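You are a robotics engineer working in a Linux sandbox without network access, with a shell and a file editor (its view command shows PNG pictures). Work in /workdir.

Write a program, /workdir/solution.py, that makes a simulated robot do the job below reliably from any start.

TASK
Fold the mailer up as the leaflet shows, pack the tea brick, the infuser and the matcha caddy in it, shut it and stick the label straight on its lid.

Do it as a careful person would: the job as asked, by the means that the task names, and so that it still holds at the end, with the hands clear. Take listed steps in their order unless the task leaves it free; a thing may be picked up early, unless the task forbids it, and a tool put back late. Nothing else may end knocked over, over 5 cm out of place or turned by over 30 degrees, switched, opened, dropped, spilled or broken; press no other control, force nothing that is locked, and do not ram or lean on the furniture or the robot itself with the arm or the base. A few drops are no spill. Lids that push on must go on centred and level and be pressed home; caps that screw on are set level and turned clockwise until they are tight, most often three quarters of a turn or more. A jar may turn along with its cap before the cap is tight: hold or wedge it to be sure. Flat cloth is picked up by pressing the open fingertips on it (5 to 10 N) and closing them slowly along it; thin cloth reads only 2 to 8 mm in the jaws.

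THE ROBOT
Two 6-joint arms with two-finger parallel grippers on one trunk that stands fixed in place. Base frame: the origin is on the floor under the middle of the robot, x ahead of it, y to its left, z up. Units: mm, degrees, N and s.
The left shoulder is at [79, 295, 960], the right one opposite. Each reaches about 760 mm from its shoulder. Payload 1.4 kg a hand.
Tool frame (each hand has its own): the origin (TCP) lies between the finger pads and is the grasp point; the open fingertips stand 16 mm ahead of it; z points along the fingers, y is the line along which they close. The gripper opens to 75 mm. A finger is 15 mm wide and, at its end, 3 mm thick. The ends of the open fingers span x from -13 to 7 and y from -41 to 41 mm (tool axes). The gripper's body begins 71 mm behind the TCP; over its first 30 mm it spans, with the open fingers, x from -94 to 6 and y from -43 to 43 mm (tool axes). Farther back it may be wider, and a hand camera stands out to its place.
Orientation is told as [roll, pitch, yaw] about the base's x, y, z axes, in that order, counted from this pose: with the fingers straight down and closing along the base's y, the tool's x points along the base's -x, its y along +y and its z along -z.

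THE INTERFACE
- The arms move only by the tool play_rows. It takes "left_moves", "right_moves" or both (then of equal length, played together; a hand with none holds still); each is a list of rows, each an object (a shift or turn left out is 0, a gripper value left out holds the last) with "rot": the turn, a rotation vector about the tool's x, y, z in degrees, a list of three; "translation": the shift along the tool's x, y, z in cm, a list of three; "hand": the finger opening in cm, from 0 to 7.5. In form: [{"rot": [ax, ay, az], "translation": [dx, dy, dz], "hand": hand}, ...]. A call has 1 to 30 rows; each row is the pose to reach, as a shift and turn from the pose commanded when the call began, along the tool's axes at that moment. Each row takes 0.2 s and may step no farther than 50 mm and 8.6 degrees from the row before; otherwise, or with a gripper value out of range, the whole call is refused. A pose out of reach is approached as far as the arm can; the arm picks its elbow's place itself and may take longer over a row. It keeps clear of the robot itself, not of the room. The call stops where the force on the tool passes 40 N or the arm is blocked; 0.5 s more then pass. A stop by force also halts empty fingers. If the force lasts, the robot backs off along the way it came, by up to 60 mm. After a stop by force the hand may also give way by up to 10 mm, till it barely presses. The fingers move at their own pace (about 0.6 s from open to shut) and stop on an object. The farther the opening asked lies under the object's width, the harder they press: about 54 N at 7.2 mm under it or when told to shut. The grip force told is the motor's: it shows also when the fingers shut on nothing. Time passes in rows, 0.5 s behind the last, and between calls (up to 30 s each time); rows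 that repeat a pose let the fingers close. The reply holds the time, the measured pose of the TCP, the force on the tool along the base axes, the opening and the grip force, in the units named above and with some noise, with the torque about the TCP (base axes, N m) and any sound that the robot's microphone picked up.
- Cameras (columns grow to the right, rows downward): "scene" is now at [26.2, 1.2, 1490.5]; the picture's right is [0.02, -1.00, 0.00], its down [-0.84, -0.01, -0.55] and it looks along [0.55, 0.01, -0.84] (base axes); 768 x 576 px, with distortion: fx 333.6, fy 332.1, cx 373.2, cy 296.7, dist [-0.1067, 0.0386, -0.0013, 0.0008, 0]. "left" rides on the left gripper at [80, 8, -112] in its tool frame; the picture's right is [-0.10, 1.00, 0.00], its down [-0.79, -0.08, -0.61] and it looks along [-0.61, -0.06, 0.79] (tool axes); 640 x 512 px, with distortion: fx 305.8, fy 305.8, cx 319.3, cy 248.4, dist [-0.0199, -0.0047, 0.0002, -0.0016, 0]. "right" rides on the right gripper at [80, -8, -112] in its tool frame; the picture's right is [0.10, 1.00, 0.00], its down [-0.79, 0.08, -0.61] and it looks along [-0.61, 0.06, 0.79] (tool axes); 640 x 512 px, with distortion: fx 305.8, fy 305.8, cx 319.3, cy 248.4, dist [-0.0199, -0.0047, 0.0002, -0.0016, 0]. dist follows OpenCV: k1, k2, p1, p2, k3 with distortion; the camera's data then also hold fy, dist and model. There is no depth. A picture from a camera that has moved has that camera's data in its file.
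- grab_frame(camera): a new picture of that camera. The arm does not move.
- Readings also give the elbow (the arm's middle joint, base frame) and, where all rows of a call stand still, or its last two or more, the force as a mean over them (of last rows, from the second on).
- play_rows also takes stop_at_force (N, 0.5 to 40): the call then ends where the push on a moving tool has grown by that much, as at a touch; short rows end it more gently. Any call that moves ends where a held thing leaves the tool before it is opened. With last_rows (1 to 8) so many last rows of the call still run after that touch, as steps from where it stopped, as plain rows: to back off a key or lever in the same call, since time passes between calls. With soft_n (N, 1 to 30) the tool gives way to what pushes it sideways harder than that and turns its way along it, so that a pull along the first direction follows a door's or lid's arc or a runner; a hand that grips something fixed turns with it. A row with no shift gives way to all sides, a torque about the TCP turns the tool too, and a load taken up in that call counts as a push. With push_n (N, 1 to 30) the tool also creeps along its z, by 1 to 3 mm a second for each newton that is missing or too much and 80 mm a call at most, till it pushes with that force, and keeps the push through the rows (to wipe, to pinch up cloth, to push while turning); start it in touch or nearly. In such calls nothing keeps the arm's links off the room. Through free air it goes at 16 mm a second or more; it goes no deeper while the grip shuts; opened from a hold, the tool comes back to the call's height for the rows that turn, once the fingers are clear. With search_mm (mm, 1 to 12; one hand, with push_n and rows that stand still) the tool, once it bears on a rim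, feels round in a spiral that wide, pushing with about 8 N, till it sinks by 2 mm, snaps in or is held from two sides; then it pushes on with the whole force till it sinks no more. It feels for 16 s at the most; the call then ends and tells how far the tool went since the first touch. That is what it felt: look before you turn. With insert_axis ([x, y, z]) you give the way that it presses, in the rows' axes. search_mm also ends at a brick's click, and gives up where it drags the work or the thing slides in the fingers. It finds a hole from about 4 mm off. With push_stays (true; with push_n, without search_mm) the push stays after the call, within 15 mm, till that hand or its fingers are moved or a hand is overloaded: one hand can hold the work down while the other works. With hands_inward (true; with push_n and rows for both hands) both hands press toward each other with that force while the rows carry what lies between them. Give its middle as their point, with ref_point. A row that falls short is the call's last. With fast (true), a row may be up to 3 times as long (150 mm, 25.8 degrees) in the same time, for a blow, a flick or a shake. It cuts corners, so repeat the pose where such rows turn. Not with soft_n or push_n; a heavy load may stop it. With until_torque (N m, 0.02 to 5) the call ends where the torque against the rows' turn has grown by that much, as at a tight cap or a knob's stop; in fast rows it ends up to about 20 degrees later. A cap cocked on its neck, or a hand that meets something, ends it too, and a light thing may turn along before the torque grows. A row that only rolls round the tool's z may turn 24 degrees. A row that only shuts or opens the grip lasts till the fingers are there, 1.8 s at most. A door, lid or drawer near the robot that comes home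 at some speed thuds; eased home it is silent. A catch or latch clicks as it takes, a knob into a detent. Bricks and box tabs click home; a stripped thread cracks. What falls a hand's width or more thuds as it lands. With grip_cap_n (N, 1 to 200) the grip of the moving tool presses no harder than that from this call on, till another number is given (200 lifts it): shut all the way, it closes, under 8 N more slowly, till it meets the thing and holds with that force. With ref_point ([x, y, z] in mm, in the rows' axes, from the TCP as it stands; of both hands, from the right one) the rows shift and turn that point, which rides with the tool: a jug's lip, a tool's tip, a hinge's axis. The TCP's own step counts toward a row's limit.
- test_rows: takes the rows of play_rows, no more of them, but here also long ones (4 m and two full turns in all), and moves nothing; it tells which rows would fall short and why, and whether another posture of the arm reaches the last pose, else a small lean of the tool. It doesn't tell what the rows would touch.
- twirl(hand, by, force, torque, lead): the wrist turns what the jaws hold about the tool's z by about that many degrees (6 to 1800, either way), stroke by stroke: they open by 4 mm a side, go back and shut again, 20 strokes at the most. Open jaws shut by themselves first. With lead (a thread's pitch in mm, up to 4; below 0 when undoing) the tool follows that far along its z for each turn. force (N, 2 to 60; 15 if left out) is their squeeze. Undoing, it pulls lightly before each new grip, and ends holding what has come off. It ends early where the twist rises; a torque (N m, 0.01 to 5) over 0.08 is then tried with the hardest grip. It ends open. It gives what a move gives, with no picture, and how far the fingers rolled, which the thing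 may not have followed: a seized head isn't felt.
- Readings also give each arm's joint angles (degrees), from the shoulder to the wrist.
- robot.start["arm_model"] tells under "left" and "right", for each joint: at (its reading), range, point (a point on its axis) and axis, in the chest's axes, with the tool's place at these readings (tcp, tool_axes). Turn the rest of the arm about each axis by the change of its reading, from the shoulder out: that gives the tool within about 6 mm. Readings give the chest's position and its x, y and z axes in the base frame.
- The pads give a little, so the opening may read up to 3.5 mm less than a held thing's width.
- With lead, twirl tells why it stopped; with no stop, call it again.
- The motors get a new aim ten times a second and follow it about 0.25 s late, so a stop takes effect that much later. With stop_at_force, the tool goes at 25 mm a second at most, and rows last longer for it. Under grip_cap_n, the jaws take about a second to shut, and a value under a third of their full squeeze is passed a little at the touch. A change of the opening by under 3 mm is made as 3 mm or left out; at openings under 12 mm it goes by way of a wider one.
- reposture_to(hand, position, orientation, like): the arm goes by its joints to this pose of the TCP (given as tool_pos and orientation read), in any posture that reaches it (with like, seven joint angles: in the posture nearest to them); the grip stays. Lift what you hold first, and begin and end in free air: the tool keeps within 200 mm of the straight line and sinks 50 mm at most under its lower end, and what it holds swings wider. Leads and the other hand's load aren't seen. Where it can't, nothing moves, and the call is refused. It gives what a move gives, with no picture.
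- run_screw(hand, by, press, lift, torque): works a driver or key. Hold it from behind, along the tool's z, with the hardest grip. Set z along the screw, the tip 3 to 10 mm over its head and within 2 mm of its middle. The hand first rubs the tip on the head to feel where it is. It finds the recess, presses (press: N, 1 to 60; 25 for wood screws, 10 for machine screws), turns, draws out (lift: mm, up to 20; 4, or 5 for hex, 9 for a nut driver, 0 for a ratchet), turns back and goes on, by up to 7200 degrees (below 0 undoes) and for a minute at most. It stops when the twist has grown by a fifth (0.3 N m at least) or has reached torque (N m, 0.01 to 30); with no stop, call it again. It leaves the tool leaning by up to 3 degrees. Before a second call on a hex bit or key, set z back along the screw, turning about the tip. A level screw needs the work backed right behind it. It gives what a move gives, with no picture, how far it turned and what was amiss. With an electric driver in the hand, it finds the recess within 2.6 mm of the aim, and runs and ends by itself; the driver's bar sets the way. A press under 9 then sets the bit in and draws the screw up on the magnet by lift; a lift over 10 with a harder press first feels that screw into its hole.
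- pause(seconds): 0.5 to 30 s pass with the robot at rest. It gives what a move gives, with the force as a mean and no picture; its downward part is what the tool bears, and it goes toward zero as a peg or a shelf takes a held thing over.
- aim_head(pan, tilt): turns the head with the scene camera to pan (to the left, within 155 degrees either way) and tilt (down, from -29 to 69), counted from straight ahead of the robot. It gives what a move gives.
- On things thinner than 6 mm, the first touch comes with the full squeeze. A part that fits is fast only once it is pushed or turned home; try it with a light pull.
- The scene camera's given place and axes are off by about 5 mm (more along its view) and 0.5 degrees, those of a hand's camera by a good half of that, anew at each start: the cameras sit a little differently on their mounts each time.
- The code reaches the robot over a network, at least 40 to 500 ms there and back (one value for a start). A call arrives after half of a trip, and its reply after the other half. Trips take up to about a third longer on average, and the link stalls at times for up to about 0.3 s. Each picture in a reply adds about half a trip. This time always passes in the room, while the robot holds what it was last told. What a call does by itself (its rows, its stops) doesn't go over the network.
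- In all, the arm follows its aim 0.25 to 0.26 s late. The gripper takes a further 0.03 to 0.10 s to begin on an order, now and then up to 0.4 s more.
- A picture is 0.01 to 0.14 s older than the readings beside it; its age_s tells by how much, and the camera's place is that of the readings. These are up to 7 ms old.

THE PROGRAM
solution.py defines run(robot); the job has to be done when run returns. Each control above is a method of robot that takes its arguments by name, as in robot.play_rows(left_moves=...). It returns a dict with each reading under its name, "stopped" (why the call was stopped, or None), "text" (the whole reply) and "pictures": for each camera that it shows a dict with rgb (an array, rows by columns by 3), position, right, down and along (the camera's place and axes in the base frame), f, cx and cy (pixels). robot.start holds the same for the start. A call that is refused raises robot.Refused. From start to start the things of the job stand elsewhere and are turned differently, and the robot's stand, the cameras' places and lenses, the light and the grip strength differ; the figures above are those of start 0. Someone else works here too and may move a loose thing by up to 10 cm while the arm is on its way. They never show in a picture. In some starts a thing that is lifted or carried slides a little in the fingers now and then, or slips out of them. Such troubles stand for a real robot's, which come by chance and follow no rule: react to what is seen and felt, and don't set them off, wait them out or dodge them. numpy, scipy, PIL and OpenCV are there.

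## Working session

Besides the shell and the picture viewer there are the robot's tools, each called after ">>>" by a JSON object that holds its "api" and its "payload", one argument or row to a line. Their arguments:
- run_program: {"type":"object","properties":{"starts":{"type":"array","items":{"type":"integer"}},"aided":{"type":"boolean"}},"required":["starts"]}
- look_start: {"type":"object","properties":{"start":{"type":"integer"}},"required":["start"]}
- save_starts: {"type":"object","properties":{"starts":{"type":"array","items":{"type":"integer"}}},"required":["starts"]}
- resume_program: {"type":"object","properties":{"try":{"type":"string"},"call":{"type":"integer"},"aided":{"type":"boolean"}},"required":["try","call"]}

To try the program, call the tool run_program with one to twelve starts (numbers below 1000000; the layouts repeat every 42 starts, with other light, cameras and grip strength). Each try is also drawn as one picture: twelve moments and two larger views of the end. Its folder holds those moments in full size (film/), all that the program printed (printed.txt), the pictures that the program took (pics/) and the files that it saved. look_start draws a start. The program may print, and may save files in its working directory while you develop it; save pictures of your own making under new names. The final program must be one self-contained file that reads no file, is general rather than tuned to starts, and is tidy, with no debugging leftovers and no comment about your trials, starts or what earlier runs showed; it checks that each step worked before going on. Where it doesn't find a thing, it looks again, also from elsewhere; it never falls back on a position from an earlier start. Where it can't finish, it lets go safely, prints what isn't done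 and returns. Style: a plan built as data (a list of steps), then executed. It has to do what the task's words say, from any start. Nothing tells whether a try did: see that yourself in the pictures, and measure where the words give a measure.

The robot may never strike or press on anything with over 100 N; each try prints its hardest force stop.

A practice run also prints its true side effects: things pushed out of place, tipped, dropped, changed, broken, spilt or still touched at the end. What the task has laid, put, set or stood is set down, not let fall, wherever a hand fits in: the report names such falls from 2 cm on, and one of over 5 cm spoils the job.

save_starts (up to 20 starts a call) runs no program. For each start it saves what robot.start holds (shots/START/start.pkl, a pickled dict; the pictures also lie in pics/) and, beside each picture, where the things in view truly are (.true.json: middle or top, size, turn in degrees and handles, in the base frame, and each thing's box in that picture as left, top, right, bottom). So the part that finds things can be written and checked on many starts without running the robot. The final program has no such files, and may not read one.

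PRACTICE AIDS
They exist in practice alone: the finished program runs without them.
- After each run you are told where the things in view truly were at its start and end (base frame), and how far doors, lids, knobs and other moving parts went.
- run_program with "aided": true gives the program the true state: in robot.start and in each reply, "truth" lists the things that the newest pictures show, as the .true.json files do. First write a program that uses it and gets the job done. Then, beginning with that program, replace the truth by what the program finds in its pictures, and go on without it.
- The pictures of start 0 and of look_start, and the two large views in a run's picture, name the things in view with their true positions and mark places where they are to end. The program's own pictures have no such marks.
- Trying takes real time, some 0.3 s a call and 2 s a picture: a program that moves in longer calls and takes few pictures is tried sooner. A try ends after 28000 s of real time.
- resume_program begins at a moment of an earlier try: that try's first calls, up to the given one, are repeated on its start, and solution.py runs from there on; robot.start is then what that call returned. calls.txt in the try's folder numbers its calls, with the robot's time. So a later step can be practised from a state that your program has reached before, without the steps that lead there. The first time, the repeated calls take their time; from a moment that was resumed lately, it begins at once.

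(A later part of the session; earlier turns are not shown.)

```bash
cd /workdir && sed -n 420,960p solution.py
```

```text
def votes(mask, rgb):
    """+1 on the thing, -1 on what is light beside it, 0 where something dark may hide it."""
    return np.where(mask, 1, np.where(rgb[..., 0] > 0.45 * np.percentile(rgb[..., 0], 90), -1, 0))


def card_votes(rgb, step):
    return votes(card_colours(rgb)[2], rgb)


def red_votes(rgb, step):
    red, green, blue = cv2.split(rgb)
    return votes(filled((red > 1.2 * green + 8) & (green - blue < 0.2 * (red - blue)), 20 / step), rgb)


def green_votes(rgb, step):
    red, green, blue = cv2.split(rgb)
    return votes(filled((green > 1.08 * red + 2) & (green > 1.15 * blue + 4), 10 / step), rgb)


def paper_votes(rgb, step):
    blue = closed(rgb[..., 2], 9 / step)
    return np.where(blue > 0, np.clip(8 * (blue / np.percentile(blue, 97) - 0.66), -1, 1), 0)


# name: its shape, its colour if it has one, how far it may be turned before it looks the same
THINGS = {"tea brick": (block(76, 46, 19), red_votes, 90), "infuser": (drum(44, 23), None, 0),
          "matcha caddy": (drum(55, 22), green_votes, 0), "label": (block(86, 58, 0), paper_votes, 90)}
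SEARCH_MIDDLES = {name: (420, -320, FEEDER_TOP) if name == "label" else (460, 370, TRAY_FLOOR) for name in THINGS}
FEEDER = block(118, 120, TABLE - FEEDER_TOP) + 40 * X


def chart(picture, middle, half, step):
    """The picture as seen from above, on a level square grid; rows go along x."""
    ticks = step * np.arange(-half, half + 1)
    pixels = picture.project(middle + np.stack(np.meshgrid(ticks, ticks, [0], indexing="ij"), -1)[:, :, 0])
    return cv2.remap(picture.rgb, np.float32(pixels), None, cv2.INTER_LINEAR)


def seek(picture, parts, looks, pose, reach, twist, step):
    """Slides and turns a thing of convex parts to where it fits best. Returns that pose and a score of up to 1."""
    eye, middle = picture.pose[:3, 3], carry(pose, np.vstack(parts).mean(0))

    def cast(pose):
        rays = [carry(pose, part) - eye for part in parts]
        return [(eye + ray * (middle[2] - eye[2]) / np.minimum(ray[:, 2:], -1) - middle)[:, 1::-1] / step for ray in rays]

    half, spare = int(np.linalg.norm(np.vstack(cast(pose)), axis=1).max() + 20 / step), int(reach / step)
    ground = np.float32(looks(chart(picture, middle, half + spare, step), step))
    fits = []
    for yaw in np.linspace(-twist, twist, 21 if twist else 1):
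        turned, inside = pose @ frame(axes=turn(Z * yaw)), np.zeros((2 * half + 1,) * 2, np.float32)
        for corners in cast(turned):
            cv2.fillConvexPoly(inside, cv2.convexHull(np.int32(16 * (corners + half))), 1, shift=4)
        stamp = 2 * inside - cv2.dilate(inside, disc(20 / step))
        _, score, _, (column, row) = cv2.minMaxLoc(cv2.matchTemplate(ground, stamp / np.abs(stamp).sum(), cv2.TM_CCORR))
        fits.append((frame(step * vec(row - spare, column - spare, 0)) @ turned, score))
    return max(fits, key=lambda fit: fit[1])


def seek_rim(picture, shape, pose, reach):
    """Bare steel looks like what it mirrors, so it is told by the round edge of its grey top. Answers as seek does."""
    radius, height = shape[:, 0].max() - 0.8, shape[:, 2].max()
    ticks = np.arange(-int(radius) - 4, int(radius) + 5)
    spokes = ticks[:, None] + 1j * ticks
    rim, top = np.exp(2j * np.angle(spokes) - (abs(spokes) - radius)**2 / 2), abs(spokes) < radius - 3
    stamp = np.dstack([rim.real, rim.imag, top]) / (abs(rim).sum(), abs(rim).sum(), -top.sum())
    rgb = cv2.GaussianBlur(chart(picture, carry(pose, height * Z), ticks[-1] + reach, 1), (0, 0), 1)
    along, across = np.gradient(np.log(rgb + 20), axis=(0, 1))
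    edges = ((along + 1j * across)**2).mean(2) / ((along**2 + across**2).mean(2) + 0.005**2)
    ground = np.dstack([edges.real, edges.imag, np.ptp(rgb, axis=2) > 0.2 * rgb.mean(2) + 5])
    _, score, _, (column, row) = cv2.minMaxLoc(cv2.matchTemplate(np.float32(ground), np.float32(stamp), cv2.TM_CCORR))
    return frame(vec(row - reach, column - reach, 0)) @ pose, 2 * score - 0.8


def seek_thing(picture, name, pose, reach):
    shape, looks, twist = THINGS[name]
    if looks is None:
        return seek_rim(picture, shape, pose, reach)
    pose, _ = seek(picture, [shape], looks, pose, reach, twist, 2.5)
    return seek(picture, [shape], looks, pose, 16, twist / 10, 0.8)


def seek_mailer(picture, box, folds):
    parts = [carry(panel_pose(name, folds), np.c_[outline, np.full(len(outline), CARD)])
             for name, (*_, outline) in PANELS.items()]
    box, _ = seek(picture, parts, card_votes, box, 220, 60, 5)
    return seek(picture, parts, card_votes, box, 30, 10, 2.5)


def table_depth(picture):
    """From where to where along x the table is free: its front edge, and the leaflet's foot under its brown drawings."""
    rgb, ticks = chart(picture, vec(550, 0, TABLE), 100, 4), np.arange(150, 951, 4)
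    blue = np.percentile(rgb[..., 2], 70, axis=1)
    labels, _ = ndimage.label(closed(card_colours(rgb)[2], 5))
    drawings = (labels > 0) & (labels != 1 + np.bincount(labels.ravel())[1:].argmax())
    behind = ticks[(drawings.sum(1) > 8) & (ticks > 550)]
    return ticks[np.argmax(blue > 0.75 * np.median(blue))], min(behind, default=950) - 35


# ---------------------------------------------------------------- moving the hands


class Trouble(Exception):
    """A step did not work."""


def require(condition, complaint):
    if not condition:
        raise Trouble(complaint)


JOINT_STIFFNESS = vec(80, 80, 80, 10, 10, 10)
JOINT_LAG = vec(0.25, 0.85, 0.55, 0.45, 0.45, 0.35)
FINGER_ENDS = np.array([(5, 39.7, 0), (5, -39.7, 0)])
JOINT_PLAY = vec(0.11, 0.02, 0, 0, 0, 0.05)
# An arm's errors: joint offsets, sag of joints 2 to 5, pose of the arm's foot, pose of the camera.
ERROR_MEAN = np.r_[0, 0.2, 0.6, 0.5, 0, 0, 0.05, 0.03, 0.33, 0.85, 5, 0, -2.5, 0.15, -1.25, 0, 0, 0, 0, -0.25, 0, 0]
ERROR_SPREAD = np.r_[0.7, 0.8, 0.8, 3, 2, 2, 0.015, 0.03, 0.1, 0.15, 14, 10, 3, 0.25, 0.35, 0.05, [2.5] * 3, [0.3] * 3]


class Hand:
    """One arm: what was commanded, what is read, and where its fingertips truly are."""

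    def __init__(self, name, reply):
        self.name = name
        self.error = ERROR_MEAN.copy()
        self.misfits = []
        self.mount = None
        self.take(reply)
        self.grip = min(self.opening, 75)
        self.start_from_reading()

    def take(self, reply):
        axes = Rotation.from_euler("xyz", reply[self.name + "_orientation"], degrees=True).as_matrix() @ FINGERS_DOWN
        self.reading = frame(vec(*reply[self.name + "_tool_pos"]) + TIP * axes[:, 2], axes)
        self.angles = arm_angles(self.name, self.reading)
        self.opening = reply[self.name + "_opening"]
        self.force = vec(*reply[self.name + "_ft_force"])

    def start_from_reading(self):
        self.command, self.aim = self.reading, self.angles
        self.way, self.push = np.zeros(6), np.zeros(3)

    @staticmethod
    def joint_error(q, error):
        pitch = q[1] + q[2] + q[3] - 90
        wrist = cos(pitch) * (1.1 + 0.53 * cos(q[4]))
        elbow = wrist + 5.43 * sin(q[1] + q[2] - ELBOW_CRANK)
        weights = vec(elbow + 8.4 * sin(q[1]), elbow, wrist, -0.53 * sin(q[4]) * sin(pitch))
        return error[:6] + np.r_[0, error[6:10] * weights, 0]

    def foot_error(self, error):
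        foot = frame(vec(60, 300 * SIDE[self.name], 920))
        return foot @ nudge(error[10:16]) @ inverse(foot)

    def true_pose(self, q, error=None):
        error = self.error if error is None else error
        return self.foot_error(error) @ arm_chain(self.name, q + self.joint_error(q, error))[0]

    def angles_for(self, pose):
        wanted = arm_angles(self.name, inverse(self.foot_error(self.error)) @ pose)
        q = wanted
        for _ in range(2):
            q = wanted - self.joint_error(q, self.error)
        return q

    def room(self, *waypoints):
        """How many degrees the joints stay within their limits."""
        q = np.array([self.angles_for(at.pose) for at in waypoints])
        return min((q - JOINT_LOW).min(), (JOINT_HIGH - q).min())

    def raised(self, pose, shift):
        """A waypoint shifted from the pose by that much, or by as much of it as the arm can reach."""
        choices = [At(frame(share * shift) @ pose) for share in np.linspace(1, 0, 11)]
        return max(choices, key=lambda at: min(self.room(at), 3))

    @property
    def settled(self):
        return self.angles - JOINT_PLAY * self.way

    @property
    def pose(self):
        return self.true_pose(self.settled)

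    @property
    def goal(self):
        return self.true_pose(self.aim)

    def camera_at(self, q):
        return self.true_pose(q) @ self.mount @ nudge(self.error[16:])

    def follow(self, rows):
        """For each row: the joint angles, the way each joint last turned, the pose to command, grip and push."""
        aim, way, command = self.aim, self.way, self.command
        for at in rows:
            q = self.angles_for(at.pose)
            if (q < JOINT_LOW - 3).any() or (q > JOINT_HIGH + 3).any():
                raise Trouble(f"the {self.name} hand cannot reach {at.pose[:3, 3].round()}")
            aim, way = q, np.clip(way + (q - aim) / 0.15, -1, 1)
            levers = arm_levers(self.name, q)
            strain = np.degrees(levers.T @ at.push / JOINT_STIFFNESS)
            strain /= max(1, np.abs(strain).max() / 13.5, np.linalg.norm(levers @ np.radians(strain)) / 0.135)
            led = arm_chain(self.name, np.clip(q + JOINT_LAG * way + strain, JOINT_LOW, JOINT_HIGH - 1))[0]
            size = (np.linalg.norm(gap(led, command).reshape(2, 3), axis=1) / (47, 8.5)).max()
            command = led if size <= 1 else between(command, led, 1 / size)
            yield aim, way, command, at.grip, at.push

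    def calibrate(self, sightings, picture, tips):
        """Fits the arm's errors to sightings (joint angles, camera pose, its covariance)."""
        floor = np.diag(np.repeat([0.4, 0.08], 3)**2)
        weights = [np.linalg.cholesky(np.linalg.inv(2 * scatter + floor)).T for _, _, scatter in sightings]

        def misfit(x):
            error = ERROR_MEAN + x * ERROR_SPREAD
            mount = self.mount @ nudge(error[16:])
            poses = [weight @ gap(inverse(camera) @ self.true_pose(q, error) @ mount, np.eye(4))
                     for weight, (q, camera, _) in zip(weights, sightings)]
            ends = picture.placed(mount).project(FINGER_ENDS)
            return np.r_[np.ravel(poses), np.ravel(ends[ends[:, 0].argsort()] - tips) / 0.6, x]

        first = least_squares(misfit, np.zeros(len(ERROR_MEAN)))
        result = least_squares(misfit, first.x, loss="soft_l1", f_scale=2)
        self.error = ERROR_MEAN + result.x * ERROR_SPREAD
        self.misfits = np.linalg.norm(result.fun[:6 * len(sightings)].reshape(-1, 6), axis=1)


def between(start, end, share):
    step = gap(end, start) * share
    return frame(start[:3, 3] + step[:3], turn(step[3:]) @ start[:3, :3])


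class At:
    """A waypoint: fingertip pose, finger opening and the force to exert. What is left out stays as it was."""

    def __init__(self, pose=None, grip=None, push=None, speed=None, rows=1):
        self.pose, self.grip, self.speed, self.rows = pose, grip, speed, rows
        self.push = None if push is None else np.zeros(3) + push

    def after(self, last):
        fields = zip((self.pose, self.grip, self.push), (last.pose, last.grip, last.push))
        return At(*(old if new is None else new for new, old in fields), self.speed, self.rows)

    def rows_from(self, last, speed):
        shift, twist = np.linalg.norm(gap(self.pose, last.pose).reshape(2, 3), axis=1)
        change = np.linalg.norm(self.push - last.push)
        return int(np.ceil(max(shift / (0.2 * (self.speed or speed)), twist / 7, change / 4, self.rows)))

    def toward(self, end, share):
        return At(between(self.pose, end.pose, share), end.grip, self.push + share * (end.push - self.push))


class Rig:
    """Moves the fingertips along true poses, leading each joint by what its friction holds back."""

    def __init__(self, robot):
        self.robot = robot
        self.hands = {name: Hand(name, robot.start) for name in HANDS}
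        self.head = None
        self.heard = ""
        self.tints = {}
        self.head_error = np.eye(4)

    def take(self, reply):
        self.heard += reply["text"]
        for hand in self.hands.values():
            hand.take(reply)
        return reply

    def move(self, paths, speed=150, **options):
        """Paths list waypoints for each hand; the hands go through them in step."""
        rows = {name: [] for name in paths}
        now = {name: At(self.hands[name].goal, self.hands[name].grip, self.hands[name].push) for name in paths}
        for index in range(max(map(len, paths.values()))):
            then = {name: (path[index] if index < len(path) else At()).after(now[name]) for name, path in paths.items()}
            count = max(then[name].rows_from(now[name], speed) for name in paths)
            for name in paths:
                rows[name] += [now[name].toward(then[name], (k + 1) / count) for k in range(count)]
            now = then
        done, shortfalls = 0, 0
        while done < len(rows[name]):
            played, short = self.play({name: some[done:done + 30] for name, some in rows.items()}, options)
            done, shortfalls = done + played, shortfalls + short
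            if shortfalls > 2:
                raise Trouble("a pose is out of reach")

    def play(self, rows, options):
        """Returns how many rows were played, and whether the last of them fell short."""
        states = {name: list(self.hands[name].follow(some)) for name, some in rows.items()}
        moves = {}
        for name, some in states.items():
            origin = inverse(self.hands[name].command @ frame(-TIP * Z))
            steps = [(origin @ command @ frame(-TIP * Z), grip) for _, _, command, grip, _ in some]
            moves[name + "_moves"] = [{"translation": (step[:3, 3] / 10).tolist(), "rot": rotvec(step[:3, :3]).tolist(),
                                       "hand": float(min(grip, 75)) / 10} for step, grip in steps]
        reply = self.take(self.robot.play_rows(**moves, **options))
        short = {name: int(row) for name, row in re.findall(r"(left|right) hand out of reach.*?rows? (\d+)", reply["text"])}
        played = min(short.values(), default=len(some))
        for name, some in states.items():
            hand = self.hands[name]
            hand.aim, hand.way, hand.command, hand.grip, hand.push = some[played - 1]
        for name, hand in self.hands.items():
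            if reply["stopped"] or name in short:
                hand.start_from_reading()
                with contextlib.suppress(self.robot.Refused):
                    self.swing(name, hand.goal)
        if reply["stopped"]:
            raise Trouble(reply["stopped"])
        return played, bool(short)

    def swing(self, name, pose):
        """Goes through free air by the joints. That also tells the commanded pose anew."""
        hand = self.hands[name]
        q = hand.angles_for(pose)
        way = np.clip(hand.way + (q - hand.aim) / 0.15, -1, 1)
        command = arm_chain(name, q + JOINT_LAG * way)[0]
        euler = Rotation.from_matrix(command[:3, :3] @ FINGERS_DOWN).as_euler("xyz", degrees=True)
        self.take(self.robot.reposture_to(hand=name, position=carry(command, -TIP * Z).tolist(), orientation=euler.tolist(),
                                          like=np.insert(q, 2, 0).tolist()))
        hand.aim, hand.way, hand.command, hand.push = q, way, command, np.zeros(3)

    def turn_head(self, pan, tilt):
        if self.head != (pan, tilt):
            self.take(self.robot.aim_head(pan=pan, tilt=tilt))
            self.head = pan, tilt

    def look(self, camera):
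        picture = Picture(self.robot.grab_frame(camera=camera)["pictures"][camera])
        if camera in HANDS:
            hand = self.hands[camera]
            if hand.mount is None:
                hand.mount = inverse(hand.reading) @ picture.pose
            picture.pose = hand.camera_at(hand.settled)
        else:
            picture.pose = picture.pose @ self.head_error
        if camera not in self.tints:
            self.tints[camera] = table_tint(picture)
        picture.rgb /= self.tints[camera]
        return picture


# ---------------------------------------------------------------- what the robot knows, and its basic moves

MIRRORS = {"left": np.eye(4), "right": np.diag([1.0, -1.0, 1.0, 1.0])}


def lean(back, out, spin):
    """Axes of the left hand: it leans toward the lid and to the left; spin turns its camera from the front to the left."""
    return turn((-out, back, 0)) @ turn(-Z * spin) @ FINGERS_DOWN


def to(point, axes, finger=0, **more):
    """A waypoint in the mailer's frame; the tip of a finger that far along the closing line goes to the point."""
    return At(frame(point, axes) @ frame((-2, -finger, 0)), **more)


WATCH = to((-10, 200, 125), lean(-8, 35, 70), grip=75)
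HEAD_AIMS = [(0, 58), (20, 53), (-20, 53), (0, 66)]


class Job:
    """Paths are written for the left hand in the mailer's frame; the right hand takes their mirror image."""

    def __init__(self, rig):
        self.rig = rig
        self.hands = rig.hands
        self.box = on_table(400, 0, 0)
        self.folds = {}
        self.expected = {}
        self.locked = set()
        self.places = {}
        self.room = {}
        self.taken = {}

    def placed(self, hand, at, base=None):
        base = (self.box if base is None else base) @ MIRRORS[hand]
        at = copy.copy(at)
        if at.pose is not None:
            at.pose = base @ at.pose @ MIRRORS[hand]
        if at.push is not None:
            at.push = base[:3, :3] @ at.push
        return at

    def move(self, hand, path, other=None, base=None, **options):
        paths = {hand: path, OTHER[hand]: other} if other else {hand: path}
        self.rig.move({name: [self.placed(name, at, base) for at in some] for name, some in paths.items()}, **options)

    def local(self, hand, pose):
        return MIRRORS[hand] @ inverse(self.box) @ pose @ MIRRORS[hand]

    def shifted(self, hand, shift, **more):
        return At(frame(shift) @ self.local(hand, self.hands[hand].goal), **more)

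    def braced(self, hand, path, **options):
        """The other hand, which holds the mailer down, takes up the level part of the push."""
        down = self.hands[OTHER[hand]].push * Z
        bracing = [At() if at.push is None else At(push=down + np.clip(at.push * (-0.7, 0.7, 0), -4, 4)) for at in path]
        self.move(hand, path, bracing, **options)

    def steer(self, hand, path):
        """Pushes along a path, learning from each lag what force the card takes."""
        arm, extra, last = self.hands[hand], np.zeros(3), path[0].push
        for at in path:
            extra, last = Rotation.align_vectors([at.push], [last])[0].apply(extra), at.push
            for _ in range(3):
                self.braced(hand, [At(at.pose, at.grip, at.push + extra)], speed=50)
                lag, levers = gap(arm.goal, arm.pose)[:3], arm_levers(hand, arm.angles)
                more = 0.7 * np.linalg.solve(1000 * levers / JOINT_STIFFNESS @ levers.T + np.eye(3), lag)
                extra += more @ (self.box @ MIRRORS[hand])[:3, :3] / max(1, np.linalg.norm(more) / 2.5)
                if np.linalg.norm(lag) < 6:
                    break

    def bear(self, hand, way, travel):
        """Pushes harder and harder till the fingers have gone that far, then lets the crease settle."""
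        arm, way = self.hands[hand], self.placed(hand, At(push=way)).push
        start = arm.pose
        for _ in range(12):
            self.rig.move({hand: [At(push=arm.push + 2 * way)]})
            if gap(arm.pose, start)[:3] @ way > travel or np.linalg.norm(arm.force) > 31:
                break
        self.rig.move({hand: [At(push=arm.push - 4 * way), At(rows=22)]})

    def hold(self, hand, point, axes, force):
        self.move(hand, [to((point[0] - 45, max(point[1], 170), 110), axes, grip=0, speed=220),
                         to((point[0] - 12, point[1] + 15, 70), axes), to((*point, 12), axes),
                         to((*point, CARD), axes, speed=25), At(push=-force * Z)])

    def let_go(self, hand):
        self.move(hand, [At(push=0, rows=4), self.shifted(hand, (-12, 15, 70)), self.shifted(hand, (-45, 100, 110))])

    def stand_back(self):
        self.rig.move({hand: [At(frame((270, s * 480, 940), FINGERS_DOWN), 75)] for hand, s in SIDE.items()}, speed=220)

    def between_things(self, y, left, right):
        """The y nearest to the wished one that leaves so much room to the goods and to the feeder."""
        low, high = self.room["right"] + right, self.room["left"] - left
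        return np.clip(y, low, high) if low < high else (2 * low + high) / 3

    def sight(self, cameras=HANDS):
        """Measures where the mailer lies and how its creases stand: as expected, as they were, or in between."""
        pictures = [self.rig.look(camera) for camera in ("scene", *cameras)]
        before = {**dict.fromkeys(self.expected, 0), **self.folds}
        spreads = {"box": (15, 15, 6), **{name: 12 for name in before if name not in self.locked}}
        spreads.update({picture: (1, 1, 1, 0.25, 0.25, 0.25) for picture in pictures})
        fits = []
        for share in (1, 0.5, 0) if self.expected else (0,):
            folds = {name: angle + share * (self.expected.get(name, angle) - angle) for name, angle in before.items()}
            found, _, shares = fit_mailer(pictures, self.box, folds, spreads)
            fits.append((found["support"] * (1 + 0.005 * share), np.mean(shares), found))
        _, fitting, found = max(fits, key=lambda fit: fit[0])
        require(fitting > 0.5, "the mailer does not look as it should")
        self.box, self.folds, self.expected = found["box"], {name: found[name] for name in before}, {}

    def search(self, name, seeker, least):
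        """Looks over the table, turning the head elsewhere if need be. Returns a place and the picture that shows it."""
        self.stand_back()
        for aim in HEAD_AIMS:
            self.rig.turn_head(*aim)
            picture = self.rig.look("scene")
            self.rig.turn_head(*HEAD_AIMS[0])
            place, score = seeker(picture)
            if score > least:
                return place, picture
        raise Trouble(f"the {name} is not in sight")

    def search_mailer(self, least):
        self.box, picture = self.search("mailer", lambda seen: seek_mailer(seen, on_table(400, 0, 0), self.folds), least)
        return picture

    def search_thing(self, name, reach):
        self.places[name], _ = self.search(name, lambda seen: seek_thing(seen, name, frame(SEARCH_MIDDLES[name]), reach), 0.3)

    def inspect(self):
        """Looks at the mailer from both sides; if it is not where it was, looks for it."""
        watch = [WATCH, At()]
        for again in (True, False):
            self.move("left", watch, watch, on_table(410, np.clip(self.box[1, 3], -120, 160), 0), speed=220)
            with contextlib.suppress(Trouble if again else ()):
                return self.sight()
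            self.search_mailer(0.3)

    def find(self, hand, name):
        """Looks at a thing from close by; if it is not there, looks over the whole table first."""
        for _ in range(3):
            place = self.places[name][:3, 3]
            out = place * (1, 1, 0) - (60, 300 * SIDE[hand], 0)
            too_far = max(np.linalg.norm(out) - 540, 0)
            view = frame(place - too_far * unit(out) + 100 * Z, turn(Z * atan(out[1], out[0])) @ lean(-25, 0, 0))
            self.rig.move({hand: [At(view, 75), At()]}, speed=220)
            self.places[name], score = seek_thing(self.rig.look(hand), name, frame(place), 50)
            if score < 0.5:
                self.search_thing(name, 330)
            elif np.linalg.norm(self.places[name][:3, 3] - place) < 25:
                return self.places[name]
        raise Trouble(f"the {name} cannot be made out from close by")

    def withdraw(self):
        """After trouble: stops pushing, puts back what is still held, and draws both hands up and away."""
        self.rig.move({hand: [At(push=0)] for hand in HANDS})
        for hand, arm in self.hands.items():
            origin = self.taken.pop(hand, None)
            if origin is not None and (arm.grip == 0 or arm.opening > arm.grip + 1):
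                self.rig.move({hand: [arm.raised(arm.goal, 90 * Z), arm.raised(origin, 90 * Z), At(origin, speed=60)]})
            self.rig.move({hand: [At(grip=arm.opening + 14)]}, grip_cap_n=200)
        for hand, arm in self.hands.items():
            away = vec(-10, 30 * SIDE[hand], max(TABLE + 130 - arm.goal[2, 3], 40))
            self.rig.move({hand: [arm.raised(arm.goal, away)]}, speed=80)
        self.stand_back()


# ---------------------------------------------------------------- getting ready

VIEWS = [((-20, 290, 150), (-25, 10, 20)), ((-10, 60, 110), (0, 10, 45)), ((-10, 0, 60), (-25, -10, 30)),
         ((20, 90, 55), (-48, 24, -12)), ((60, 100, 110), (0, 55, 0)), ((-80, 34, 55), (-35, 35, 90)),
         ((-10, 65, 88), (0, 50, 90)), ((0, 200, 130), (-5, 30, 90))]


def survey(job):
    """Finds the flat blank and the things around it with the head's camera."""
    scene = job.search_mailer(0.7)
    found, _, _ = fit_mailer([scene], job.box, {}, {"box": (10, 10, 3), scene: (5, 5, 8, 0.5, 0.5, 0.5)})
    job.rig.head_error = job.rig.head_error @ inverse(scene.pose) @ found[scene]
    job.box, scene.pose = found["box"], found[scene]
    for hand in HANDS:
        job.rig.look(hand)  # a camera's first picture sets its white balance
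    for name in THINGS:
        job.search_thing(name, 230)
    job.room = dict(zip(("front", "rear"), table_depth(scene)), left=min(job.places[name][1, 3] for name in GOODS),
                    right=carry(job.places["label"], FEEDER)[:, 1].max())


def is_surveyed(job):
    return bool(job.room)


def work_place(job):
    """While the blank is flat it has to fit between the table's edge and the leaflet, and leave the hand room to prise."""
    x, y = min(np.clip(job.room["front"] + 122, 422, 436), job.room["rear"] - 272), job.between_things(-25, 290, 240)
    if job.folds.get("back", 0) >= 25:
        return on_table(np.interp(y, (20, 105), (429, 414)), y, 20)
    if job.folds.get("front", 0) >= 15:
        return on_table(x, y, 20)
```

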